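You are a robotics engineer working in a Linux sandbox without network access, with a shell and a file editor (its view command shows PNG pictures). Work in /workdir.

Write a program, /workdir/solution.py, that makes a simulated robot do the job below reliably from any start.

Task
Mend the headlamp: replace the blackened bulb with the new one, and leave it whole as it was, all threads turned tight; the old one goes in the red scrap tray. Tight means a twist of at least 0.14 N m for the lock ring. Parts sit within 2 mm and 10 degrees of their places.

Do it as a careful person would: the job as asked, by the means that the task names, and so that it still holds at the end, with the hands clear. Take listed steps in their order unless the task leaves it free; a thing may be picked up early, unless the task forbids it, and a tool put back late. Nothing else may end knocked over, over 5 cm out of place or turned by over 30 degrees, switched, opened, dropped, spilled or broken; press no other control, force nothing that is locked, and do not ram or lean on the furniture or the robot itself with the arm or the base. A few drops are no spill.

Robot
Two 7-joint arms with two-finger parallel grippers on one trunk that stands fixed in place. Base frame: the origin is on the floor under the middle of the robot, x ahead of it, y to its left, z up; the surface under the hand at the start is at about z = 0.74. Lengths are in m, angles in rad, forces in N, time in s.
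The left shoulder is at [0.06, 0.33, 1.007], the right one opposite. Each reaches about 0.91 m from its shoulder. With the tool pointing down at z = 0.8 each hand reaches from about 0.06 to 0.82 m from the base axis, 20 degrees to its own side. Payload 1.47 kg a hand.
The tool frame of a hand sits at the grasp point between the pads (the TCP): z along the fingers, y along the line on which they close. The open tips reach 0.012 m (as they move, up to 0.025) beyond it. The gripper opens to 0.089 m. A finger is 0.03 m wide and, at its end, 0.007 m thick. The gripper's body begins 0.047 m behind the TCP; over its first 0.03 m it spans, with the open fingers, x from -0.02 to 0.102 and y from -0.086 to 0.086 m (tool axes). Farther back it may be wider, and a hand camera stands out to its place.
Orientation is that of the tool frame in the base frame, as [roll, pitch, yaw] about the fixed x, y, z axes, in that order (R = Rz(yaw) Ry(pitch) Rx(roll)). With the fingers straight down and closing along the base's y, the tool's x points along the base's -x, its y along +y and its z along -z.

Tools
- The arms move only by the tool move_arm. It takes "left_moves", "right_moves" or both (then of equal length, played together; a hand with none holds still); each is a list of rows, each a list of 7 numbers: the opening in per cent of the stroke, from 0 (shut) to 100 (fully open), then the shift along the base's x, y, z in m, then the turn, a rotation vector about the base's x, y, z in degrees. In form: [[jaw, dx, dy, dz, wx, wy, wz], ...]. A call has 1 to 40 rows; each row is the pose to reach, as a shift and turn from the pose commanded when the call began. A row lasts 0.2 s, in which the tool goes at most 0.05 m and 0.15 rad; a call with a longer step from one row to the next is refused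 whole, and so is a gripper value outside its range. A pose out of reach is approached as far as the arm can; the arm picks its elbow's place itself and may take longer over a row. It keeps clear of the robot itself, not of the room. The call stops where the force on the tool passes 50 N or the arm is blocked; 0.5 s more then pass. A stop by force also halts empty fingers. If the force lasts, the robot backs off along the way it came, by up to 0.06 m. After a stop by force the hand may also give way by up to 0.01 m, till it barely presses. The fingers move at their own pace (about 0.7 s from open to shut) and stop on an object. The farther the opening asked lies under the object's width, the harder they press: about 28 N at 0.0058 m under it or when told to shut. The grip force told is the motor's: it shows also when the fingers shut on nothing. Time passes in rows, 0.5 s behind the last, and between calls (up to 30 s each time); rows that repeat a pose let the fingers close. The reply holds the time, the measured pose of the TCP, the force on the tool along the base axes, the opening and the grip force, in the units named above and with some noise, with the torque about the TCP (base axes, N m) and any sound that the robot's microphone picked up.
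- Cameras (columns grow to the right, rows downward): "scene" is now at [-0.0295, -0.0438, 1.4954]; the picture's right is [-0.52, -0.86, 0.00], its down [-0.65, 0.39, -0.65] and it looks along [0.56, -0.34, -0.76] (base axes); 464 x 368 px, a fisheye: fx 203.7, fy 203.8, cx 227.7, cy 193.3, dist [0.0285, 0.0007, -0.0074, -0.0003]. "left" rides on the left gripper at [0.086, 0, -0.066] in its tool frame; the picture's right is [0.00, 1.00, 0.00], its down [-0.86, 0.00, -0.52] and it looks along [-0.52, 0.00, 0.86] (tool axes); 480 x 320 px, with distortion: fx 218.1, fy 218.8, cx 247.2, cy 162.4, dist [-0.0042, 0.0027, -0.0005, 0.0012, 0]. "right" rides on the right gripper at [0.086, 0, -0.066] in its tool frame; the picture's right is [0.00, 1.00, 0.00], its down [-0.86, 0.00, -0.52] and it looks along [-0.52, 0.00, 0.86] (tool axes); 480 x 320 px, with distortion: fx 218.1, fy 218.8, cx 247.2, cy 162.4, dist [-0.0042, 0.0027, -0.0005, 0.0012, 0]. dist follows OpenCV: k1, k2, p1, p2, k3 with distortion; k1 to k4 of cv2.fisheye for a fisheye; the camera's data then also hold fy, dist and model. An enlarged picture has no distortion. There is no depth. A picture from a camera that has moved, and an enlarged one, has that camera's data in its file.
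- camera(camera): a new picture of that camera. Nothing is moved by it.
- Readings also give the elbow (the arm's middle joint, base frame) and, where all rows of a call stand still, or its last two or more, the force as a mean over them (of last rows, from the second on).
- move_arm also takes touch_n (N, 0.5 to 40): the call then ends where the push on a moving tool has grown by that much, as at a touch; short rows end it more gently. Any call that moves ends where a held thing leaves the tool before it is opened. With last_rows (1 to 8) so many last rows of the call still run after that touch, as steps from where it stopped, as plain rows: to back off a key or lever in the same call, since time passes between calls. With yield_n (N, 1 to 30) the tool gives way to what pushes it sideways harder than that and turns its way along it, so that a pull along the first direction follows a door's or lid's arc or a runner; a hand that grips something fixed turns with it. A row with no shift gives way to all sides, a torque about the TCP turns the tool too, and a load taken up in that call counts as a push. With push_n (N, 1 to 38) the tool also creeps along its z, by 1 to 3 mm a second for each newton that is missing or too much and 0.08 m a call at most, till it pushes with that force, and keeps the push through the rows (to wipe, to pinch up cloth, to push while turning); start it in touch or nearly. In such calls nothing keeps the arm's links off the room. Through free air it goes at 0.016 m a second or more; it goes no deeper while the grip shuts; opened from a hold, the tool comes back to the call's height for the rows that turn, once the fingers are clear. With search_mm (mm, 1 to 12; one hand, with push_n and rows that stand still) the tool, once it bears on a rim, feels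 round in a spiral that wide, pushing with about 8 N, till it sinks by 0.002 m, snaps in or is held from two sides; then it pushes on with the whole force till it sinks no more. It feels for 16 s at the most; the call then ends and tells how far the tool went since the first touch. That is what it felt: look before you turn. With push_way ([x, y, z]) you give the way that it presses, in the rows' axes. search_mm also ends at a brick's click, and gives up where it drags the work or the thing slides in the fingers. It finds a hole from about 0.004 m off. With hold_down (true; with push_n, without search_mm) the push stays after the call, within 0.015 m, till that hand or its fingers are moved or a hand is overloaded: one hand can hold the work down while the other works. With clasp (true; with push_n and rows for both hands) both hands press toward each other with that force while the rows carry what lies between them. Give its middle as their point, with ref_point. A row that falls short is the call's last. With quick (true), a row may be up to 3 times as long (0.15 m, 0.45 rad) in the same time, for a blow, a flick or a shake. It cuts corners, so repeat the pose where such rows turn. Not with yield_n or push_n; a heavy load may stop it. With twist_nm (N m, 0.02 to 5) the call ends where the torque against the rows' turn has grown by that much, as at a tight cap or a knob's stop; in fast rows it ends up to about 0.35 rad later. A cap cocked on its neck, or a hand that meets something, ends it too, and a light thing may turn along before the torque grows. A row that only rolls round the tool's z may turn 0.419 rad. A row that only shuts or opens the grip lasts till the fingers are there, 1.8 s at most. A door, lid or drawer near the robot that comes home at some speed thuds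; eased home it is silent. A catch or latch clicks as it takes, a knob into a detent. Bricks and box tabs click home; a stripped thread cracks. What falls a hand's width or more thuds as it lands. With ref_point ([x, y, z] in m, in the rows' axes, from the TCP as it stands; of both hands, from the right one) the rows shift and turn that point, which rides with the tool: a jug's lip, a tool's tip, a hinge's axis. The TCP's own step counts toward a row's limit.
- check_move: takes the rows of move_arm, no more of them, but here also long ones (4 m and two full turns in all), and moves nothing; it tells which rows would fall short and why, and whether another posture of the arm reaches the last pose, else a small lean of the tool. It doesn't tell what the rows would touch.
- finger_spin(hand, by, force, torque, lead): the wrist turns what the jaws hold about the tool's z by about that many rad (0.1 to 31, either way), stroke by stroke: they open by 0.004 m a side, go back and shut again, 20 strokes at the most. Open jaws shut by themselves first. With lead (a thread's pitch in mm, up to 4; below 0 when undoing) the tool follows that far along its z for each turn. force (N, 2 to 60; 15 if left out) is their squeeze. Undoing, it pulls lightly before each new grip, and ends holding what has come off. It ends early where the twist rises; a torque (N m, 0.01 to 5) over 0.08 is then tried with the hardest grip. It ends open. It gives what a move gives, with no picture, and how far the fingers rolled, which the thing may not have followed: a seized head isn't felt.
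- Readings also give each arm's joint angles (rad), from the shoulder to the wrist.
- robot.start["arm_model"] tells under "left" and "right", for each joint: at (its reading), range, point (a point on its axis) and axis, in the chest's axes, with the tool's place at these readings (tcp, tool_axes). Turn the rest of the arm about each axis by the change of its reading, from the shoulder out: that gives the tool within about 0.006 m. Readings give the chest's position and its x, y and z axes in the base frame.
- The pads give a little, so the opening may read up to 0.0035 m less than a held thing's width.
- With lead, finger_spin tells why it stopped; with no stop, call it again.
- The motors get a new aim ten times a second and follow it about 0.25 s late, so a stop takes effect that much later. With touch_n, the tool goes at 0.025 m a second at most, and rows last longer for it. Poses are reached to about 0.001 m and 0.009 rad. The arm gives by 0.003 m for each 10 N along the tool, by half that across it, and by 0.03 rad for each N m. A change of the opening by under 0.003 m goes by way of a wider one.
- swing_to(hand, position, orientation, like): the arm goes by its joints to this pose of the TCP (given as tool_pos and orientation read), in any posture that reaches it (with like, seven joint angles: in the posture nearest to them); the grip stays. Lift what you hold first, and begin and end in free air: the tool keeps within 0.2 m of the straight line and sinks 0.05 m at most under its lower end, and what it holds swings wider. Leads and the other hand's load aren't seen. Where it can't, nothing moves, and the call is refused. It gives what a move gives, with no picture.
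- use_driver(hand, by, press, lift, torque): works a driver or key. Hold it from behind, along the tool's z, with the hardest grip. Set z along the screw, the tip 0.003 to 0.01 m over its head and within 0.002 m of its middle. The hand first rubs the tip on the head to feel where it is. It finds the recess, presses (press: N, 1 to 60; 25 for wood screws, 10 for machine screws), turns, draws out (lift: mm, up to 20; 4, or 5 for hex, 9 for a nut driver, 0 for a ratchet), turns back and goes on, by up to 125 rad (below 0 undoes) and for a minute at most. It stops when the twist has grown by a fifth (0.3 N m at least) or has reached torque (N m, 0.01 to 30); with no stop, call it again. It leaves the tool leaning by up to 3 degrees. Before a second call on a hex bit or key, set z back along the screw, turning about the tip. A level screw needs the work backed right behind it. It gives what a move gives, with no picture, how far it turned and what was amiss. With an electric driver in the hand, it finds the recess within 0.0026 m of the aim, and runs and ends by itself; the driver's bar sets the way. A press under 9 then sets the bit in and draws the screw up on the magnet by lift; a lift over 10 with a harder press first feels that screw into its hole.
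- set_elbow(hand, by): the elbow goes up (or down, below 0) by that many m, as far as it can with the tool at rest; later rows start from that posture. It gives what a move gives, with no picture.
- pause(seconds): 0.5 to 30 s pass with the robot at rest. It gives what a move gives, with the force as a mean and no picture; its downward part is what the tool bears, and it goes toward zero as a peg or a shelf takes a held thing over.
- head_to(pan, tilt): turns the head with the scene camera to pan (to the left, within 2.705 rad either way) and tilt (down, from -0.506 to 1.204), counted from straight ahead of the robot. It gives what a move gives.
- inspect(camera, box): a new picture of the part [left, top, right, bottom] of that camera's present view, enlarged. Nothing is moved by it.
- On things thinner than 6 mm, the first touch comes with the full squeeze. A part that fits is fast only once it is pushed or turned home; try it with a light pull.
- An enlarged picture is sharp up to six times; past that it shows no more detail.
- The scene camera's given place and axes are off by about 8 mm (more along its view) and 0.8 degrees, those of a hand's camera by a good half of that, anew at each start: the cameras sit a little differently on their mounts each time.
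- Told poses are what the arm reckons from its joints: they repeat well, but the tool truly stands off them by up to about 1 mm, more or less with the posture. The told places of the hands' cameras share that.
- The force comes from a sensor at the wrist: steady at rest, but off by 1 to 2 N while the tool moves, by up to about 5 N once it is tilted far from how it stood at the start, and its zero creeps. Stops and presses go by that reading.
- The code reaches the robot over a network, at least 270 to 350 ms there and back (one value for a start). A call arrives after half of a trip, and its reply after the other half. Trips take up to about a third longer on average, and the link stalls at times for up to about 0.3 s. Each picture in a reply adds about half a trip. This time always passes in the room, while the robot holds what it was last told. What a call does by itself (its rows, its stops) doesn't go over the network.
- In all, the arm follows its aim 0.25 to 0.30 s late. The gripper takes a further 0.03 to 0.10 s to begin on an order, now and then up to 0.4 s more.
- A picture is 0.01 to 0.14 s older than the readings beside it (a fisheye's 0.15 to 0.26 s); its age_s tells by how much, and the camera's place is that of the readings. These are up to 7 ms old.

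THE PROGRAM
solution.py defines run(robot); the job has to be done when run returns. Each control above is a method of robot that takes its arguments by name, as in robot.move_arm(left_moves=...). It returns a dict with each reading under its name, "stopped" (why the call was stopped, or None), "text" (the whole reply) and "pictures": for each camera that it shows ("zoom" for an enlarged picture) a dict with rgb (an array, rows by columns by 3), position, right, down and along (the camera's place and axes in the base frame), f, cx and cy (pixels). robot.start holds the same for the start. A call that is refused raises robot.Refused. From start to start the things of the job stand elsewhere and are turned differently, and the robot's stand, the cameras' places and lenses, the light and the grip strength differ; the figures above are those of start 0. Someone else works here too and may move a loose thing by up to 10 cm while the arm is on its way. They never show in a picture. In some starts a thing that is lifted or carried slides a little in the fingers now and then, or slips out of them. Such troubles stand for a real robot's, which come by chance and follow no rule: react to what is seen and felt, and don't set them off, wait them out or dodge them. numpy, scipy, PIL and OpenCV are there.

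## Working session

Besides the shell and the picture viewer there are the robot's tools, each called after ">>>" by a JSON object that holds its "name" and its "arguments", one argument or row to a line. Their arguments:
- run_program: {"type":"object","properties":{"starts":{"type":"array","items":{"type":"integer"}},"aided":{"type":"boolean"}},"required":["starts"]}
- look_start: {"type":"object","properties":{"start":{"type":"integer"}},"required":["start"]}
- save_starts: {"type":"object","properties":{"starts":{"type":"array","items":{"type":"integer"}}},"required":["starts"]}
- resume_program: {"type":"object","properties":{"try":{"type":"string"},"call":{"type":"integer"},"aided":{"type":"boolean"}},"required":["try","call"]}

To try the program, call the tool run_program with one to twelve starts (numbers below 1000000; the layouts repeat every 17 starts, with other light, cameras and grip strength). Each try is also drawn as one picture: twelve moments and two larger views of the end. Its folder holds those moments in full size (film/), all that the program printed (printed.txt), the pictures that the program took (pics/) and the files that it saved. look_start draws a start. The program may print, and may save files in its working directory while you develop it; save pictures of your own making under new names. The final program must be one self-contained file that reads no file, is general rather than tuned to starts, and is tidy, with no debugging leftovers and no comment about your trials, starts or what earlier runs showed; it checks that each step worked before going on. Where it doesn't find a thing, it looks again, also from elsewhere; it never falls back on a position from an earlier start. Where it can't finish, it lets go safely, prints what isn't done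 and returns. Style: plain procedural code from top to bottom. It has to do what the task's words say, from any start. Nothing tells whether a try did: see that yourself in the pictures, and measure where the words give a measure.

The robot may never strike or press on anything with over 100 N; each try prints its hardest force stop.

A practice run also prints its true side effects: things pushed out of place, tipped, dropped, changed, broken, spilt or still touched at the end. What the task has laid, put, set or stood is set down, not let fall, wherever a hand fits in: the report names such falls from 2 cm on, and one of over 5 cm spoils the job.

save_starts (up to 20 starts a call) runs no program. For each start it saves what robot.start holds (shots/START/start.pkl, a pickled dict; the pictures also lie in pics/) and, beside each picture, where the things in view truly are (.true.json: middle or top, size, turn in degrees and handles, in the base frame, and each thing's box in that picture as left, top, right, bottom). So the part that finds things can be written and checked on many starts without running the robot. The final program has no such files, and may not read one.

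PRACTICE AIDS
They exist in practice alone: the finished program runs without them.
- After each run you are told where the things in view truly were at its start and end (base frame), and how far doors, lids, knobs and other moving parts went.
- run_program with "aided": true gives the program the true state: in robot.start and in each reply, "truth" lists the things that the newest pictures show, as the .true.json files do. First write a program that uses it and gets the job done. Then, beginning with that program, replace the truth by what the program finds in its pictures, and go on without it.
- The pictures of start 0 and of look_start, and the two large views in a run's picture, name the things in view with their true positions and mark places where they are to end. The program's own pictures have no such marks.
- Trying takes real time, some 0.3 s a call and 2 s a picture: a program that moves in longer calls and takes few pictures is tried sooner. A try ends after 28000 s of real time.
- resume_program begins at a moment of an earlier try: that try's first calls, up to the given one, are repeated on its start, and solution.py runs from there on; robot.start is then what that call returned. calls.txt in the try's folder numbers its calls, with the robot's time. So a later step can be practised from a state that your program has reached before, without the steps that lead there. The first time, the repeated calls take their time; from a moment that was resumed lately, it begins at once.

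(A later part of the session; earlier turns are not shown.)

```bash
cd /workdir && cat src/e_find.py
```

```text
# ---------------------------------------------------------------- what stands out in a picture

def disc(radius, thickness=-1):
    radius = int(radius)
    return cv2.circle(np.zeros((2 * radius + 1,) * 2, np.uint8), (radius, radius), radius, 1, thickness)


def pixels_per_mm(view):
    middle = on_level(view, np.array(view["rgb"].shape[1::-1]) / 2, TABLE + 0.04)[0]
    return view["f"] * MM / length(middle - place(view["camera"]))


def log_colours(view):
    return np.log(cv2.GaussianBlur(view["rgb"].astype(np.float32), (0, 0), 1.0) + 6)


def brass(view):
    """Map of small patches that are yellower than their surroundings, as a bulb's blades are."""
    scale, colours = pixels_per_mm(view), log_colours(view)
    small = cv2.morphologyEx(colours[..., :2].min(2) - colours[..., 2], cv2.MORPH_TOPHAT, disc(7 * scale)) ** 2
    return cv2.GaussianBlur(small, (0, 0), 3.5 * scale) - 3.5 * cv2.GaussianBlur(small, (0, 0), 12 * scale)


def paleness(view, sign=1):
    """Map of patches the size of the ring that are paler than everything round them."""
    scale = pixels_per_mm(view)
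    tone = sign * cv2.GaussianBlur(log_colours(view).mean(2), (0, 0), 12 * scale)
    return tone - cv2.dilate(tone, disc(60 * scale, 1))


def darkness(view):
    return paleness(view, -1)


def seen_in(view, measure, points):
    """A view's measure at the points; not a number where it does not show them."""
    pixels = project(view, points)
    return np.where(in_picture(view, pixels), sample(measure(view), pixels), np.nan)


def largest_patch(mask):
    """Pixels of the largest connected part of a mask."""
    _, labels = cv2.connectedComponents(cv2.morphologyEx(mask.astype(np.uint8), cv2.MORPH_OPEN, disc(1)))
    return np.argwhere(labels == 1 + np.bincount(labels.ravel(), minlength=2)[1:].argmax())[:, ::-1]


def tray_in(view):
    """Pose of the red tray's floor, with x along its length; None if the picture does not show it."""
    colours = log_colours(view)
    pixels = largest_patch(colours[..., 0] - colours[..., 1] > 0.7)
    if len(pixels) < 100:
        return None
    middle, size, angle = cv2.minAreaRect(on_level(view, pixels, TABLE + 0.02)[:, :2].astype(np.float32))
    return shift(*middle, TABLE + 0.004) @ turn(z=angle + 90 * (size[1] > size[0]))


# Of each part: the width at which it is held, the height in its frame that the fingers must stay
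# above, the height of what stands out in a picture, and the support that a fit must have.
PARTS = {
    "boot": {"shape": BOOT, "width": 0.030, "floor": 0.034, "mark": 0.026, "measure": darkness, "support": 0.45},
    "ring": {"shape": RING, "width": 0.055, "floor": -0.0152, "mark": -0.005, "measure": paleness, "support": 0.45},
    "old bulb": {"shape": BULB, "width": 0.018, "floor": 0.0, "mark": 0.021, "measure": brass, "support": 0.35},
    "new bulb": {"shape": BULB, "width": 0.018, "floor": 0.0, "mark": 0.021, "measure": brass, "support": 0.35},
}
SHAPES = {"lamp": LAMP, "socket": SOCKET, "tray": TRAY, **{name: part["shape"] for name, part in PARTS.items()}}
SEAT = {"boot": shift(z=-20.7 * MM), "ring": shift(z=3.2 * MM),
        "old bulb": shift(z=-0.55 * MM), "new bulb": shift(z=-0.55 * MM)}


def mark(name, pose):
    return apply(pose, [0, 0, PARTS[name]["mark"]])


def standing(but=()):
    """Shapes and poses of the things that are known and not in the hand."""
    return [(SHAPES[name], pose) for name, pose in things.items() if name != state["held"] and name not in but]


# ---------------------------------------------------------------- moving clear of things

def clearance(points, but=()):
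    """The least distance of the points from the table and from what stands on it."""
    gaps = [points[:, 2].min() - TABLE - (0 if "lamp" in things else LAMP_HEIGHT)]
    gaps += [np.maximum(area.query(points[:, :2])[0], points[:, 2] - top).min() for area, top in state["clutter"]]
    gaps += [distance(shape, apply(inverse(pose), points)).min() for shape, pose in standing(but)]
    return min(gaps)


def hand_points(hand):
    """Points all over the hand and what it holds, in the tool frame."""
    points = gripper(round(float(reading(hand, "width")) / MM))["points"]
    if state["held"]:
        points = np.vstack([points, apply(state["in hand"], SHAPES[state["held"]]["points"])])
    return points


def travel(hand, goal):
    """Go to a pose, rising and drawing back on the way as far as is needed to pass everything."""
    def drawn_back(pose, height):
        rise = max(0.0, height - pose[2, 3])
        inward = (SHOULDER[hand] - place(pose)) * [1, 1, 0]
        return shift(*(0.6 * rise + 0.2 * (height - lowest)) * inward / length(inward) + [0, 0, rise]) @ pose

    start, points = tool(hand), hand_points(hand)
    lowest = min(start[2, 3], goal[2, 3])
    wanted = min(0.02, 0.9 * clearance(apply(start, points)), 0.9 * clearance(apply(goal, points)))
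    routes = []
    for height in lowest + np.arange(0, 0.25, 0.02):
        stops = [start, drawn_back(start, height), drawn_back(goal, height), goal]
        poses = [pose for a, b in zip(stops, stops[1:]) for pose in between(hand, a, b, 0.02)]
        routes.append((min(min(clearance(apply(pose, points)) - wanted, MAX_STRETCH + 0.012 - stretch(hand, pose))
                           for pose in poses), stops))
        if routes[-1][0] >= 0:
            break
    for stop in max(routes, key=lambda route: route[0])[1][1:]:
        if not near(tool(hand), stop, 2 * MM, 1) and move(hand, stop):
            raise Setback(f"the {hand} arm was stopped on its way")
        if abs(reading(hand, "joint angles")[2]) > 0.45:
            state["reply"] = robot.set_elbow(hand=hand, by=0.2)
    if not near(tool(hand), goal, 8 * MM, 3):
        state["unreached"].append(goal)
        raise Setback(f"the {hand} arm fell short of its goal")


def near(pose, other, far, angle):
    return length(place(pose) - place(other)) < far and length(rotation_vector(pose @ inverse(other))) < angle


def rest_pose(hand):
    return hand_pose(hand, np.array([0.40, 0.50 * SIDE[hand], 1.03]), 45)


def rest(hand):
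    if not near(tool(hand), rest_pose(hand), 0.01, 5):
        travel(hand, rest_pose(hand))


def use_hand(hand):
    """Bring the other hand out of the way. On first use, find the camera's true place from the fingers."""
    rest("right" if hand == "left" else "left")
    state["hand"] = hand
    for y in (0.25, 0.35, 0.15):
        if hand in state["calibrated"]:
            return
        travel(hand, hand_pose(hand, np.array([0.40, y * SIDE[hand], 0.97]), 45))
        views = [hand_view(hand, apply(tool(hand), [0, way * 0.05, -0.005]), 0.036) for way in (1, -1)]
        offset, support = finger_offset([dict(view, camera=state["mount"][hand]) for view in views])
        if support > 0.35:
            state["mount"][hand] = inverse(offset) @ state["mount"][hand]
            state["calibrated"].add(hand)


def nearer_hand(point):
    return "left" if point[1] > 0.015 else "right"


# ---------------------------------------------------------------- looking for things

def survey():
    """Map the table from the head's camera: the tray, the leaflet, and whatever else stands there."""
    for hand in SIDE:
        rest(hand)
    robot.head_to(pan=0.0, tilt=0.85)
    state["lens"]["scene"] = robot.camera(camera="scene")["pictures"]["scene"]
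    view = head_view([0.55, 0.0, TABLE], 1.7)
    xs, ys = np.arange(0.2, 1.15, 0.005), span(0.7, 0.005)
    cells = grid(xs, ys, [TABLE]).reshape(len(xs), len(ys), 3)
    colours = sample(log_colours(view), project(view, cells))
    colours -= np.median(colours[20:110, 70:210], axis=(0, 1))
    tone = colours.mean(2)
    paper = cv2.fillConvexPoly(np.zeros(tone.shape, np.uint8), cv2.convexHull(largest_patch(tone > 0.42)), 1) > 0
    state["coloured"] = cells[length(colours - tone[..., None]) > 0.2]
    state["clutter"] = [(cKDTree(cells[paper][:, :2]), TABLE + 0.28)]
    things["tray"] = tray_in(view)
    if things["tray"] is None:
        del things["tray"]
        raise GiveUp("the scrap tray is not in sight")


def note_clutter():
    """Coloured things other than the lamp and the tray count as obstacles."""
    cells = state["coloured"]
    other = (abs(cells - place(things["lamp"]))[:, :2].max(1) > 0.135) & (length(cells - place(things["tray"])) > 0.125)
    state["clutter"].append((cKDTree(cells[other, :2]), TABLE + 0.05))


def unclaimed(name, points):
    """Which points do not belong to another part that looks the same."""
    twins = [mark(other, pose) for other, pose in things.items() if other != name and SHAPES[other] is SHAPES[name]]
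    return np.all([length((points - twin)[:, :2]) > 0.035 for twin in twins] + [np.ones(len(points), bool)], axis=0)


def spots_from_head(name, height):
    """The likeliest places of a part, as the head's camera sees them."""
    for hand in SIDE:
        rest(hand)
    points = grid(np.arange(0.26, 0.9, 0.003), np.arange(-0.5, 0.6, 0.003), [height])
    views = [head_view([x, y, TABLE], 4) for x, y in grid([0.42, 0.74], [-0.28, 0.05, 0.38])]
    scores = np.nan_to_num(np.fmax.reduce([seen_in(view, PARTS[name]["measure"], points) for view in views]))
    scores *= unclaimed(name, points)
    for _ in range(3):
        spot = points[scores.argmax()]
        scores *= length(points - spot) > 0.08
        yield spot


def viewpoint(hand, point, rolled):
    """A free pose with this roll from which the hand's camera looks straight at a point."""
    points = hand_points(hand)
    for leaning, far in sorted(grid(np.arange(0, 50, 3), [0.21, 0.24, 0.27, 0.3]).tolist(), key=lambda v: v[0] + 300 * v[1]):
        pose = hand_pose(hand, point, rolled, leaning)
        camera = pose @ state["mount"][hand]
        pose = shift(*point - apply(camera, [0, 0, far])) @ pose
        if in_reach(hand, pose) and clearance(apply(pose, points)) > 0.025:
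            return pose
    return None


def views_round(name, spot, hunt):
    """Close pictures of a spot from three sides. When hunting, it moves to what looks most like the part."""
    hand = nearer_hand(spot)
    use_hand(hand)
    heights = TABLE + np.arange(0.005 if "lamp" in things else 0.11, LAMP_HEIGHT, 0.003)
    points = grid(spot[0] + span(0.13, 0.003), spot[1] + span(0.13, 0.003), heights)
    points = points[unclaimed(name, points)]
    views, votes = [], -0.002 * length(points - spot)
    for rolled in (50, 145, 240)[::1 if roll(hand, tool(hand)) < 145 else -1]:
        pose = viewpoint(hand, spot, rolled)
        if pose is not None:
            travel(hand, pose)
            if hunt:
                scores = np.nan_to_num(seen_in(hand_view(hand, spot, 0.14), PARTS[name]["measure"], points))
                votes = votes + np.sqrt(np.maximum(scores, 0))
                spot = points[votes.argmax()]
            views.append(hand_view(hand, spot, 0.055))
    return views, spot


def recognise(name, guesses, views):
    """Fit a part to pictures from guesses of its axis. Returns pose and support."""
    others = standing(but=[name])
    if SHAPES[name] is not BULB:
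        return locate(SHAPES[name], guesses, views, 20 * MM, [20, 20, 20, 8, 8, 1], others)
    pose, _ = locate(BULB_BODY, guesses, views, 9 * MM, [9, 9, 9, 8, 8, 1], others)
    return locate(BULB, [pose @ turn(z=angle) for angle in range(0, 360, 6)], views, 3 * MM, [5] * 6, others)


def examine(name, spot, hunt):
    """The part's pose if it is at this spot, upright or lying any other way; else None."""
    views, spot = views_round(name, spot, hunt)
    if len(views) < 2:
        return None
    guesses = [shift(*spot) @ lean(towards, leaning) @ shift(z=-PARTS[name]["mark"]) for leaning in range(0, 181, 12)
               for towards in np.linspace(0, 360, 1 + int(30 * np.sin(np.radians(leaning))), endpoint=False)]
    pose, support = recognise(name, guesses[:1], views)
    guesses = [pose for pose in guesses[1:] if apply(pose, SHAPES[name]["points"])[:, 2].min() > TABLE - 0.02]
    if guesses and (support < PARTS[name]["support"] + 0.1 or tilt(pose) > 3):
        pose, support = max((pose, support), recognise(name, guesses, views), key=lambda result: result[1])
    return pose if support > PARTS[name]["support"] else None


def places_to_look(name, expected):
    """Spots where a part may be, the likeliest first, each with whether to hunt round it."""
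    if expected is not None:
        yield mark(name, expected), False
        yield mark(name, expected), True
    for spot in spots_from_head(name, TABLE + (0.04 if "lamp" in things else 0.12)):
        yield spot, True
    middle = things["lamp"][:2, 3] if "lamp" in things else [0.6, 0.0]
    for x, y in sorted(grid([-0.32, -0.1, 0.12], [-0.33, -0.11, 0.11, 0.33]).tolist(), key=length):
        yield np.array([middle[0] + x, middle[1] + y, TABLE + 0.04]), True


def find(name):
    for spot, hunt in places_to_look(name, things.get(name)):
        pose = examine(name, spot, hunt)
        if pose is not None:
            if SHAPES[name] is not BULB and name in things:
                pose = pose @ turn(z=lean_and_yaw(things[name])[1] - lean_and_yaw(pose)[1])
            things[name] = pose
            state["seen"].add(name)
            return
    raise GiveUp(f"the {name} cannot be found")


def look_at_tray():
    """Measure the tray's pose with a hand's camera."""
    hand = nearer_hand(place(things["tray"]))
    use_hand(hand)
    for rolled in sorted((50, 145, 240), key=lambda rolled: abs(rolled - roll(hand, tool(hand)))):
        pose = viewpoint(hand, place(things["tray"]), rolled)
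        if pose is not None:
            travel(hand, pose)
            tray = tray_in(hand_view(hand, place(things["tray"]), 0.2))
            if tray is not None:
                things["tray"] = tray
                return
    raise Setback("the scrap tray is not where it was")


def glance(hand, name, pose, half, slack):
    """Fit a thing in one picture from where the hand is. Returns pose and support."""
    view = hand_view(hand, apply(pose, SHAPES[name]["points"].mean(0)), 0.042)
    others = standing(but=[name]) + [(gripper(round(float(reading(hand, "width")) / MM), True), tool(hand))]
    if state["held"] not in (None, name):
        others.append((SHAPES[state["held"]], tool(hand) @ state["in hand"]))
    return locate(SHAPES[name], pose if isinstance(pose, list) else [pose], [view], half, slack, others)
```

```bash
cd /workdir && cat src/f_work.py
```

```text
# ---------------------------------------------------------------- planning a grip

@lru_cache
def grip(name, slant):
    """Tool pose in a part's frame, slanted about the closing line, with the fingers 2 mm over its floor."""
    tip = finger_reach(PARTS[name]["width"])
    pose = turn(y=slant) @ FINGERS_DOWN @ shift(6 * MM * np.sin(np.radians(slant)), 0, 8 * MM - tip)
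    pad = [(way * x * MM, 0, tip - back * MM) for way in (1, -1) for x, back in ((10, 0), (15.5, 7), (15.5, 28))]
    return shift(z=PARTS[name]["floor"] + 2 * MM - apply(pose, pad)[:, 2].min()) @ pose


def effort(hand, name, pose):
    """How awkward it is to take or leave the part with the tool at this pose; infinite if it cannot be done."""
    leaning = tilt(pose @ FINGERS_DOWN)
    if leaning > 58 or not in_reach(hand, pose):
        return np.inf
    above, back = shift(z=HOVER) @ pose, pose @ shift(z=-STAND_OFF)
    if not all(in_reach(hand, other, 7 * MM) for other in (above, back)):
        return np.inf
    if any(near(other, unreached, 0.03, 20) for other in (above, back) for unreached in state["unreached"]):
        return np.inf
    points = gripper(round(PARTS[name]["width"] / MM) + 16)["points"]
    gap = min(clearance(apply(other, points), but=[name]) for other in (pose, above))
    return np.inf if gap < 0.5 * MM else 0.3 * leaning + 2 * max(0, 12 - gap / MM) + 0.02 * abs(roll(hand, pose) - 150)


def plan(name, goals, exact=None):
    """Choose a hand, a grip and a goal for a part.

    The goals are pairs of cost and pose, and leave the part's turn about its own axis open. An exact
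    goal fixes that too, and is taken if it can be done easily.
    """
    least, best = np.inf, None
    for slant in SLANTS if name != "ring" else [0]:
        for hand in SIDE:
            if 0.3 * abs(slant) > least:
                break
            held = grip(name, slant)
            taking = {angle: 0.3 * abs(slant) + effort(hand, name, things[name] @ turn(z=angle) @ held)
                      for angle in range(0, 360, 10)}
            easiest = min(taking, key=taking.get)
            choices = [(easiest, cost, goal @ turn(z=-easiest)) for cost, goal in goals]
            choices += [(angle, 0, exact) for angle in taking if exact is not None]
            for angle, cost, goal in choices:
                if cost + taking[angle] < least:
                    cost += taking[angle] + effort(hand, name, goal @ turn(z=angle) @ held)
                    if cost < least:
                        least, best = cost, (hand, turn(z=angle) @ held, goal)
    if best is None:
        raise Setback(f"there is no way to take hold of the {name}")
    return best


def resting(name, point, leanings, cost):
    """Goals with the part's middle over a point on a level surface, at these leanings in all directions."""
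    goals = []
    for leaning, towards in grid(leanings, range(0, 360, 20)):
        pose = turn(z=towards) @ turn(y=leaning)
        points = apply(pose, SHAPES[name]["points"])
        low, high = points.min(0), points.max(0)
        goals.append((cost(abs(leaning)), shift(*point - np.r_[(low + high)[:2] / 2, low[2]]) @ pose))
    return goals


def free_place(name):
    """A bare place on the table near the lamp, well away from everything else."""
    lamp = place(things["lamp"])
    points = grid(np.arange(0.38, 0.62, 0.01), span(0.35, 0.01), [TABLE])
    room = [area.query(points[:, :2])[0] / 0.09 for area, _ in state["clutter"]]
    room += [length((points - place(pose))[:, :2]) / {"lamp": 0.2, "tray": 0.17}.get(other, 0.14)
             for other, pose in things.items() if other != name]
    from_shoulder = length(points - SHOULDER[nearer_hand(lamp)])
    return points[(3 * np.minimum(np.min(room, 0), 1) - length(points - lamp) - 2 * np.maximum(from_shoulder, 0.66)).argmax()]


def parking(name, cost=0):
    """Goals on the bare table: upright, or for a bulb lying down."""
    return resting(name, free_place(name), [79, -79] if SHAPES[name] is BULB else [0], lambda leaning: cost)


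def on_lamp(name, cost=0):
    return [(cost, things["lamp"] @ SEAT[name] @ turn(z=angle)) for angle in range(0, 360, 10)]


# ---------------------------------------------------------------- handling

def grasp(hand, name, held):
    """Take hold of a part with this grip, after a last look from close by."""
    part = PARTS[name]
    use_hand(hand)
    travel(hand, things[name] @ held @ shift(z=-STAND_OFF))
    set_opening(hand, part["width"] + 0.016)
    state["seen"].discard(name)
    pose, support = glance(hand, name, things[name], 5 * MM, [3, 3, 0.1, 0.3, 0.3, 1])
    if support < part["support"] or not near(pose, things[name], 6 * MM, 5):
        raise Setback(f"the {name} is no longer where it was")
    things[name] = pose
    move(hand, pose @ held @ shift(z=-STAND_OFF))
    if move(hand, pose @ held, step=0.008, touch_n=8):
        raise Setback(f"the fingers met something on their way to the {name}")
    move(hand, pose @ held)
    set_opening(hand, 0.0)
    if abs(reading(hand, "width") - part["width"]) > 3.5 * MM:
        raise Setback(f"the fingers did not close on the {name}")
    state["held"], state["in hand"] = name, inverse(tool(hand)) @ pose


def lift(hand, force):
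    """Draw the held part straight up, pulling no harder than this. Returns whether it came."""
    top = shift(z=HOVER) @ tool(hand)
    if move(hand, shift(z=0.012) @ tool(hand), step=0.002, touch_n=force):
        return False
    move(hand, top, step=0.015)
    return True


def pick_up(hand, name, held, force=15):
    grasp(hand, name, held)
    if not lift(hand, force):
        release(hand)
        raise Setback(f"the {name} is stuck")


def measure_in_hand(hand):
    """See how the held part sits in the fingers, as it may have slid."""
    name = state["held"]
    pose, support = glance(hand, name, tool(hand) @ state["in hand"], 8 * MM, [5, 5, 5, 6, 6, 6])
    if support > PARTS[name]["support"]:
        state["in hand"] = inverse(tool(hand)) @ pose


def tool_for(goal, height=0.0):
    return shift(z=height) @ goal @ inverse(state["in hand"])


def hover_over(hand, goal):
    travel(hand, tool_for(goal, HOVER))
    measure_in_hand(hand)


def lower(hand, goal, force=3):
    """Bring the held part down on its goal till it touches. Returns how far above the goal it then is."""
    move(hand, tool_for(goal, HOVER - 0.004))
    if not move(hand, tool_for(goal, 0.015), step=0.006, touch_n=force + 2):
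        move(hand, tool_for(goal, 0.015))
        move(hand, tool_for(goal, -0.005), step=0.001, touch_n=force)
    return height_over(hand, goal)


def height_over(hand, goal):
    return (tool(hand) @ state["in hand"] - goal)[2, 3]


def press(hand, force, **options):
    play(hand, [tool(hand)] * 5, push_n=force, push_way=[0, 0, -1], **options)


def release(hand):
    """Let go, and draw the fingers back."""
    name, state["held"] = state["held"], None
    things[name] = tool(hand) @ state["in hand"]
    set_opening(hand, PARTS[name]["width"] + 0.016)
    move(hand, tool(hand) @ shift(z=-STAND_OFF), step=0.01)


def set_down(hand, goal):
    hover_over(hand, goal)
    if lower(hand, goal) > 12 * MM:
        move(hand, tool_for(goal, HOVER), step=0.01)
        state["clutter"].append((cKDTree([goal[:2, 3]]), TABLE + 0.05))
        raise Setback(f"something is in the way of the {state['held']}")
    release(hand)


def recover(hand):
    """After a setback: put down what is still held, and bring the hand up into free air."""
    name = state["held"]
    if name and reading(hand, "width") < PARTS[name]["width"] - 6 * MM:
        things[name], state["held"] = tool(hand) @ state["in hand"], None
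    elif name == "ring" and on_neck(tool(hand) @ state["in hand"]):
        release(hand)
    elif name:
        set_down(hand, min(parking(name), key=lambda goal: effort(hand, name, tool_for(goal[1])))[1])
    set_opening(hand, max(state["opening"][hand], float(reading(hand, "width")) + 0.016))
    move(hand, tool(hand) @ shift(z=-0.03), step=0.01)
    state["upset"] = False


# ---------------------------------------------------------------- turning the ring

def on_neck(ring):
    error = inverse(things["lamp"] @ SEAT["ring"]) @ ring
    return length(error[:2, 3]) < 5 * MM and error[2, 3] < 14 * MM and tilt(error) < 15


def twist(hand, angle, step, lead=0.0, **options):
    """Turn the held part about the upright through its middle, anticlockwise from above, rising by the lead."""
    middle = shift(*place(tool(hand) @ state["in hand"]))
    angles = np.linspace(0, angle, int(abs(angle) / step) + 2)[1:]
    return play(hand, [shift(z=lead * part / 360) @ middle @ turn(z=part) @ inverse(middle) @ tool(hand)
                       for part in angles], **options)


def room_to_turn(hand, way):
    """How far the hand can still turn anticlockwise (way 1) or clockwise (way -1)."""
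    return max(0.0, 158 - way * SIDE[hand] * np.degrees(reading(hand, "joint angles")[6]))


def wind_back(hand, way):
    """Open, turn back as far as the wrist goes, and grip the ring squarely for a stroke this way."""
    things["ring"] = shift(*things["lamp"][:2, 3], (tool(hand) @ state["in hand"])[2, 3])
    state["held"] = None
    set_opening(hand, PARTS["ring"]["width"] + 0.012)
    twist(hand, -way * room_to_turn(hand, -way), 8)
    move(hand, things["ring"] @ turn(z=lean_and_yaw(tool(hand) @ FINGERS_DOWN)[1]) @ grip("ring", 0))
    set_opening(hand, 0.0)
    if abs(reading(hand, "width") - PARTS["ring"]["width"]) > 3.5 * MM:
        raise Setback("the fingers did not close on the ring")
    state["held"], state["in hand"] = "ring", inverse(tool(hand)) @ things["ring"]


def unscrew(hand):
    """Undo the held ring till a light pull lifts it off."""
    for _ in range(5):
        if room_to_turn(hand, 1) < 250:
            wind_back(hand, 1)
        twist(hand, room_to_turn(hand, 1), 8, PITCH)
        gripping = tool(hand)
        if lift(hand, 5):
            return
        move(hand, gripping)
    raise Setback("the ring does not come off")


def twist_felt(hand):
    state["reply"] = robot.pause(seconds=0.5)
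    return reading(hand, "wrist_torque")[2]


def tighten(hand, zero):
    """Turn the held ring clockwise till it bears, then on in small steps till it is tight."""
    seat = things["lamp"] @ SEAT["ring"]
    for _ in range(8):
        if room_to_turn(hand, -1) < 40:
            wind_back(hand, -1)
        if not twist(hand, -min(200, room_to_turn(hand, -1)), 5, push_n=4, twist_nm=0.08):
            continue
        if room_to_turn(hand, -1) < 25:
            wind_back(hand, -1)
        for step in range(10):
            twist(hand, -3, 1)
            felt = twist_felt(hand) - zero
            if felt >= TIGHT and height_over(hand, seat) > 2.5 * MM:
                unscrew(hand)
                raise Setback("the ring was cocked on its thread")
            if felt >= TIGHT:
                return felt
            if step > 1 and felt < 0.06:
                break
    raise Setback("the ring does not get tight")


# ---------------------------------------------------------------- the steps of the job

def off_lamp(name):
    return length((things[name] - things["lamp"])[:2, 3]) > 0.12


def seated(name):
    error = inverse(things["lamp"] @ SEAT[name]) @ things[name]
    return length(error[:2, 3]) < 3 * MM and error[2, 3] < 1.9 * MM and tilt(error) < 5


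def place_lamp(name):
    """Take the lamp's pose from a part that sits in it."""
    part = things[name]
    things["lamp"] = things["socket"] = shift(*place(part)) @ turn(z=lean_and_yaw(part)[1]) @ inverse(SEAT[name])


def take_off_boot():
    hand, held, goal = plan("boot", parking("boot"))
    pick_up(hand, "boot", held, 30)
    set_down(hand, goal)


def take_off_ring():
    hand, held, goal = plan("ring", parking("ring"))
    if on_neck(things["ring"]):
        grasp(hand, "ring", held)
        unscrew(hand)
    else:
        pick_up(hand, "ring", held)
    set_down(hand, goal)


def in_tray():
    """Look at the tray from close by, and tell whether the old bulb lies in it."""
    look_at_tray()
    x, y, z = apply(inverse(things["tray"]) @ things["old bulb"], [0, 0, -0.01])
    return abs(x) < 0.06 and abs(y) < 0.045 and z < 0.035


def scrap_old_bulb():
    leanings = [way * leaning for way in (1, -1) for leaning in (78, 64, 50, 30)]
    goals = resting("old bulb", place(things["tray"]), leanings, lambda leaning: 78 - leaning)
    hand, held, goal = plan("old bulb", goals + parking("old bulb", 150))
    pick_up(hand, "old bulb", held)
    set_down(hand, goal)


def fit_new_bulb():
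    """Seat the bulb in its slots; where one grip cannot do that, bring it to where the next one can."""
    seat = things["lamp"] @ SEAT["new bulb"]
    hand, held, goal = plan("new bulb", on_lamp("new bulb", 40) + parking("new bulb", 150), seat)
    pick_up(hand, "new bulb", held)
    if length(place(goal) - place(seat)) > 0.01:
        return set_down(hand, goal)
    aligned = near(goal, seat, 0.01, 3)
    hover_over(hand, goal)
    socket, support = glance(hand, "socket", things["lamp"], 4 * MM, [3, 3, 0.3, 0.02, 0.02, 3])
    if support > 0.3:
        goal = socket @ inverse(things["lamp"]) @ goal
    if lower(hand, goal, 5) > 14 * MM:
        move(hand, tool_for(goal, HOVER), step=0.01)
        raise Setback("the new bulb has missed the socket")
    for angle in (0, 2.5, -5):
        if aligned and height_over(hand, goal) > 1.8 * MM:
            twist(hand, angle, 1)
            press(hand, 8, search_mm=2)
    release(hand)


def fit_ring():
    if state["twist"]:
        state["twist"] = 0.0
        return take_off_ring()
    seat = things["lamp"] @ SEAT["ring"]
    hand, held, goal = plan("ring", on_lamp("ring"))
    if on_neck(things["ring"]):
        grasp(hand, "ring", held)
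        zero = twist_felt(hand)
    else:
        pick_up(hand, "ring", held)
        first_stroke = hand_pose(hand, place(seat), 180 + 140 * SIDE[hand])
        goal = seat @ turn(z=wrap(lean_and_yaw(first_stroke @ inverse(state["in hand"]))[1] - lean_and_yaw(seat)[1]))
        hover_over(hand, goal)
        zero = twist_felt(hand)
        if lower(hand, goal, 4) > 6 * MM:
            press(hand, 6, search_mm=3)
        if height_over(hand, goal) > 10 * MM:
            move(hand, tool_for(goal, HOVER), step=0.01)
            raise Setback("the ring has missed the neck")
    state["twist"] = tighten(hand, zero)
    release(hand)


def fit_boot():
    hand, held, goal = plan("boot", on_lamp("boot", 20) + parking("boot", 150), state["boot's place"])
    pick_up(hand, "boot", held, 30)
    if length((goal - things["lamp"])[:2, 3]) > 0.01:
        return set_down(hand, goal)
    hover_over(hand, goal)
    if lower(hand, goal, 4) > 4 * MM:
        press(hand, 10, search_mm=4)
    for force in (15, 25):
        if height_over(hand, goal) > 8 * MM:
            break
        press(hand, force)
        home = tool(hand)
        move(hand, shift(z=1.5 * MM) @ home, step=0.5 * MM)
        if move(hand, shift(z=6 * MM) @ home, step=0.5 * MM, touch_n=2) and near(tool(hand), home, 2 * MM, 5):
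            press(hand, 8)
            state["boot fast"] = True
            return release(hand)
    move(hand, tool_for(goal, HOVER), step=0.01)
    raise Setback("the boot does not stay on")


def work_on(name, step=None, done=lambda: True):
    """Repeat a step till a look at the part shows that it is done."""
    for _ in range(8):
        try:
            if state["upset"]:
                recover(state["hand"])
            if name not in state["seen"]:
                find(name)
            if done():
                return
            step()
        except (Setback, robot.Refused) as setback:
            print("Setback:", setback)
            state["upset"] = True
    raise GiveUp(f"too many setbacks with the {name}")


def mend_lamp(undone):
    """Do the job, striking each step off the list once it is seen to be done."""
    survey()
    work_on("boot")
    place_lamp("boot")
    note_clutter()
    state["boot's place"] = things["boot"] = things["lamp"] @ SEAT["boot"]
    work_on("new bulb")

    work_on("boot", take_off_boot, lambda: off_lamp("boot"))
    things["ring"] = things["lamp"] @ SEAT["ring"]
    state["seen"].add("ring")
    work_on("ring", take_off_ring, lambda: off_lamp("ring"))

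    things["old bulb"] = things["lamp"] @ SEAT["old bulb"]
    work_on("old bulb")
    if off_lamp("old bulb") or tilt(things["old bulb"]) > 10:
        raise GiveUp("the old bulb is not in its socket")
    place_lamp("old bulb")
    work_on("old bulb", scrap_old_bulb, in_tray)
    undone.pop(0)

    work_on("new bulb", fit_new_bulb, lambda: seated("new bulb"))
    undone.pop(0)
    work_on("ring", fit_ring, lambda: state["twist"] >= TIGHT and seated("ring"))
    undone.pop(0)
    work_on("boot", fit_boot, lambda: state["boot fast"] and seated("boot"))
    undone.pop(0)


def stand_clear():
    """Put down whatever is still held, and take both hands away from the work."""
    for _ in range(3):
        try:
            if state["held"] or state["upset"]:
                recover(state["hand"])
            for hand in SIDE:
                rest(hand)
            return
        except (Setback, robot.Refused) as setback:
            print("Setback:", setback)


def run(robot_to_use):
    global robot
    robot = robot_to_use
    things.clear()
    state.update({"reply": robot.start, "lens": dict(robot.start["pictures"]), "calibrated": set(),
                  "hand": "left", "opening": dict.fromkeys(SIDE, STROKE), "held": None, "upset": False,
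                  "seen": set(), "clutter": [], "unreached": [], "twist": 0.0, "boot fast": False})
    state["mount"] = {hand: inverse(tool(hand)) @ told_camera(state["lens"][hand]) for hand in SIDE}
    undone = ["old bulb into the tray", "new bulb into the socket", "lock ring on and tight", "boot on"]
    try:
        mend_lamp(undone)
        print(f"The lamp is mended; the lock ring was turned to {state['twist']:.2f} N m.")
    except (GiveUp, Setback, robot.Refused) as reason:
        print(f"Stopped, as {reason}. Not done: {', '.join(undone)}.")
    stand_clear()
```

```bash
cd /workdir && cat dev/build.sh dev/tail.py dev/show.sh dev/resume.py dev/base.py; ls runs | tail -30; ls dev
```

```text
#!/bin/bash
cd /workdir; cat src/*.py > final.py
if [ "$1" = final ]; then cp final.py solution.py; else cat final.py dev/tail.py $1 > solution.py; fi
python3 -c "import ast;ast.parse(open('/workdir/solution.py').read())" && python3 -c "import sys;sys.path.insert(0,'/workdir');import solution" && wc -l final.py


# ================= dev logging
import time as _time, pickle as _pickle, traceback as _tb
_log=None; _n=[0]
np.set_printoptions(precision=1,suppress=True,linewidth=200)
def L(*a):
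    global _log
    if _log is None: _log=open('log.txt','w')
    print('%6.1f c%d'%(state['reply']['time'],_n[0]),*a,file=_log); _log.flush()
def P(p):
    r,y=lean_and_yaw(p); return '%s tilt %.1f@%.0f yaw %.1f'%(place(p)*1000,tilt(p),bearing(p[:3,2]),y)
class _R:
    def __init__(s,r): s.r=r; s.start=r.start; s.Refused=r.Refused
    def __getattr__(s,k):
        def f(**a):
            _n[0]+=1; x=getattr(s.r,k)(**a)
            if k in('move_arm','pause','finger_spin','set_elbow'):
                h='left' if 'left_moves' in a else 'right' if 'right_moves' in a else a.get('hand',state['hand']); state['reply']=x; T=tool(h)
                t=x['text']; heard=t[t.index('heard'):].split('\n')[0][:60] if 'heard' in t else ''
                L('   ',h[0],len(a.get(h+'_moves',[])),{q:v for q,v in a.items() if 'moves' not in q} or '',P(T@FINGERS_DOWN),'q3 %.0f q7 %.0f roll %.0f st %.0f w %.1f'%(*np.degrees(reading(h,'joint angles')[[2,6]]),roll(h,T),stretch(h,T)*1000,reading(h,'width')*1000),'F',reading(h,'contact_force'),'Mz %.3f'%reading(h,'wrist_torque')[2],x['stopped'] or '',heard,'SHORT' if 'as far as the arm' in t and k!='set_elbow' else '')
            return x
        return f
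_locate=locate
def locate(shape,guesses,views,half,slack,others=()):
    t=_time.time(); pose,sup=_locate(shape,guesses,views,half,slack,others)
    nm={id(v):k for k,v in SHAPES.items()}.get(id(shape),'body').split()[-1]
    L('LOCATE',nm,len(guesses),len(views),P(pose),'sup %.2f'%sup,('moved %s %s'%((place(pose)-place(guesses[0]))*1000,rotation_vector(pose@inverse(guesses[0])))) if len(views)==1 else '','%.1fs'%(_time.time()-t))
    ims=[]
    for v in views:
        im=v['rgb'].copy()
        for u in project(v,apply(pose,outline(shape,pose,v,others)[:,:3])): cv2.circle(im,tuple(np.clip(np.round(u*16),-9999,99999).astype(int).tolist()),8,(0,255,0),-1,cv2.LINE_AA,4)
        ims.append(im)
    if nm!='body':
        cv2.imwrite('fit_%03d_%s.jpg'%(_n[0],nm),np.hstack([cv2.resize(i,(480,320)) for i in ims])[...,::-1])
    ids={id(v):k for k,v in SHAPES.items()}
    _pickle.dump(dict(shape=nm,guesses=guesses,views=[{k:v[k] for k in('camera','f','centre','rgb')} for v in views],half=half,slack=slack,pose=pose,sup=sup,others=[(ids.get(id(s),s if s['field'] is None else None),p) for s,p in others]),open('fit_%03d_%s.pkl'%(_n[0],nm),'wb'))
    return pose,sup
def _wrap(k):
    f=globals()[k]
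    def g(*a,**kw):
        t=_time.time(); L('>',k,*[x for x in a if isinstance(x,(str,int,float))])
        if k in('plan','lower','find','work_on','recover','tighten'): _pickle.dump(dict(things=things,state={q:v for q,v in state.items() if q not in('reply','lens')}),open('snap_%03d.pkl'%_n[0],'wb'))
        try: x=f(*a,**kw)
        except (Setback,GiveUp) as e:
            L('!!',k,e); raise
        if k=='plan': L('  plan',x[0],'tool',P(things[a[0]]@x[1]@FINGERS_DOWN),'slant %.0f'%tilt(x[1]@FINGERS_DOWN),'goal',P(x[2]),'%.1fs'%(_time.time()-t))
        if k=='look_at_tray': L('  tray',P(things['tray']))
        if k=='press': L('  text',state['reply']['text'].split('\n')[0][:200] if kw else '')
        if k=='lower': L('  over %.1f'%(x*1000))
        if k=='finger_offset': L('  cal',place(x[0])*1000,round(x[1],2))
        if k=='measure_in_hand': L('  in hand',P(FINGERS_DOWN@state['in hand']))
        return x
    globals()[k]=g
for _k in 'plan grasp lift lower release find examine recover finger_offset measure_in_hand wind_back work_on tighten unscrew press look_at_tray'.split():
    if _k in globals(): _wrap(_k)
_run=run
def run(r):
    try: _run(_R(r))
    except Exception:
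        L(_tb.format_exc()); raise
    finally:
        for k,p in things.items(): L('END',k,P(p))
        _pickle.dump(dict(things=things,state={k:v for k,v in state.items() if k not in('reply',)}),open('end.pkl','wb'))
#!/bin/bash
# show.sh [-b] [run] : log of the last run; -b = brief (no move lines)
cd /workdir; B=; if [ "$1" = -b ]; then B=1; shift; fi
R=${1:-$(ls -dt runs/*/ | head -1)}; echo $R
if [ $B ]; then grep -v '^ *[0-9.]* c[0-9]*     ' $R/log.txt | cut -c1-190; else cut -c1-200 $R/log.txt; fi
# usage: resume.py RUN SNAP BODYFILE -> builds solution.py that restores the snapshot and runs body()
import sys,pickle,base64,zlib,json,subprocess,numpy as np
run,snap,body=sys.argv[1:4]
S=pickle.load(open(f'/workdir/{run}/{snap}.pkl','rb')); S['state'].pop('head',None)
import glob
lens={}
from PIL import Image
for h in ('left','right','scene'):
    f=sorted(glob.glob(f'/workdir/{run}/pics/*_{h}.json'))[-1 if h=='scene' else 0]
    p=json.load(open(f)); p={k:np.array(v) if isinstance(v,list) else v for k,v in p.items()}; p['rgb']=np.zeros_like(np.array(Image.open(f[:-5]+'.png').convert('RGB'))); lens[h]=p
S['state']['lens']=lens
txt=f'''
import base64,zlib
def _run(r):
    global robot
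    robot=r; S=_pickle.loads(zlib.decompress(base64.b64decode({base64.b64encode(zlib.compress(pickle.dumps(S)))!r})))
    things.update(S['things']); state.update(S['state']); r.r.camera(camera='left'); state['reply']=r.r.pause(seconds=0.5)
    body()
'''+open(body).read()
open('/tmp/res.py','w').write(txt); subprocess.run(['/workdir/dev/build.sh','/tmp/res.py'])
import glob,pickle,sys,time,os
PARTS=[p for p in sorted(glob.glob('/workdir/src/*.py'))]
exec(compile(''.join(open(p).read() for p in PARTS),'all','exec'))
np.set_printoptions(precision=3,suppress=True,linewidth=200)
def load(s):
    return pickle.load(open(sorted(glob.glob(f'/workdir/runs/01[123]_start{s}/data.pkl'))[-1],'rb'))
def V(d,fix=np.eye(4)):
    return make_view({'rgb':d['rgb'],'f':d['f'],'cx':d['centre'][0],'cy':d['centre'][1]},d['camera']@fix)
def montage(ims,cols,scale=1,out='/tmp/m.png'):
    ims=[cv2.resize(i,None,fx=scale,fy=scale,interpolation=cv2.INTER_AREA if scale<1 else cv2.INTER_CUBIC) for i in ims]
    H=max(i.shape[0] for i in ims);W=max(i.shape[1] for i in ims);R=(len(ims)+cols-1)//cols
    M=np.zeros((R*H,cols*W,3),np.uint8)
    for k,i in enumerate(ims):
        if i.ndim==2: i=np.dstack([i]*3)
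        M[k//cols*H:k//cols*H+i.shape[0],k%cols*W:k%cols*W+i.shape[1]]=i
    cv2.imwrite(out,M[...,::-1])
def dots(v,P,im=None,scale=1,col=(0,255,0)):
    im=cv2.resize(v['rgb'],None,fx=scale,fy=scale,interpolation=cv2.INTER_CUBIC) if im is None else im
    for u in project(v,P): cv2.circle(im,tuple(np.round(((u+0.5)*scale-0.5)*16).astype(int).tolist()),12,col,-1,cv2.LINE_AA,4)
    return im
def calib(D):
    M=D['mount']['left']
    vs=[V(dict(d,camera=M)) for d in D['fingers']]
    off,sc=finger_offset(vs)
    return inverse(M)@inverse(off)@M, vs, off
012_start19
012_start20
012_start21
012_start22
012_start23
012_start24
012_start25
013_start27
013_start28
013_start29
013_start30
013_start31
013_start32
013_start33
014_start14
015_start14
016_start14
017_start14
018_start14
019_start14
020_start14
021_start0
021_start14
021_start3
021_start9
022_start9
023_start14
024_start9
025_start9
026_start9
base.py
build.sh
bulbs.pkl
cal009.pkl
cal009all.pkl
calib_fing.py
calib_fing2.py
calib_fing3.py
calib_tex.py
dims1.py
e1.py
eng.py
fing.pkl
lib.py
mont.py
resume.py
show.sh
survey.py
tail.py
```

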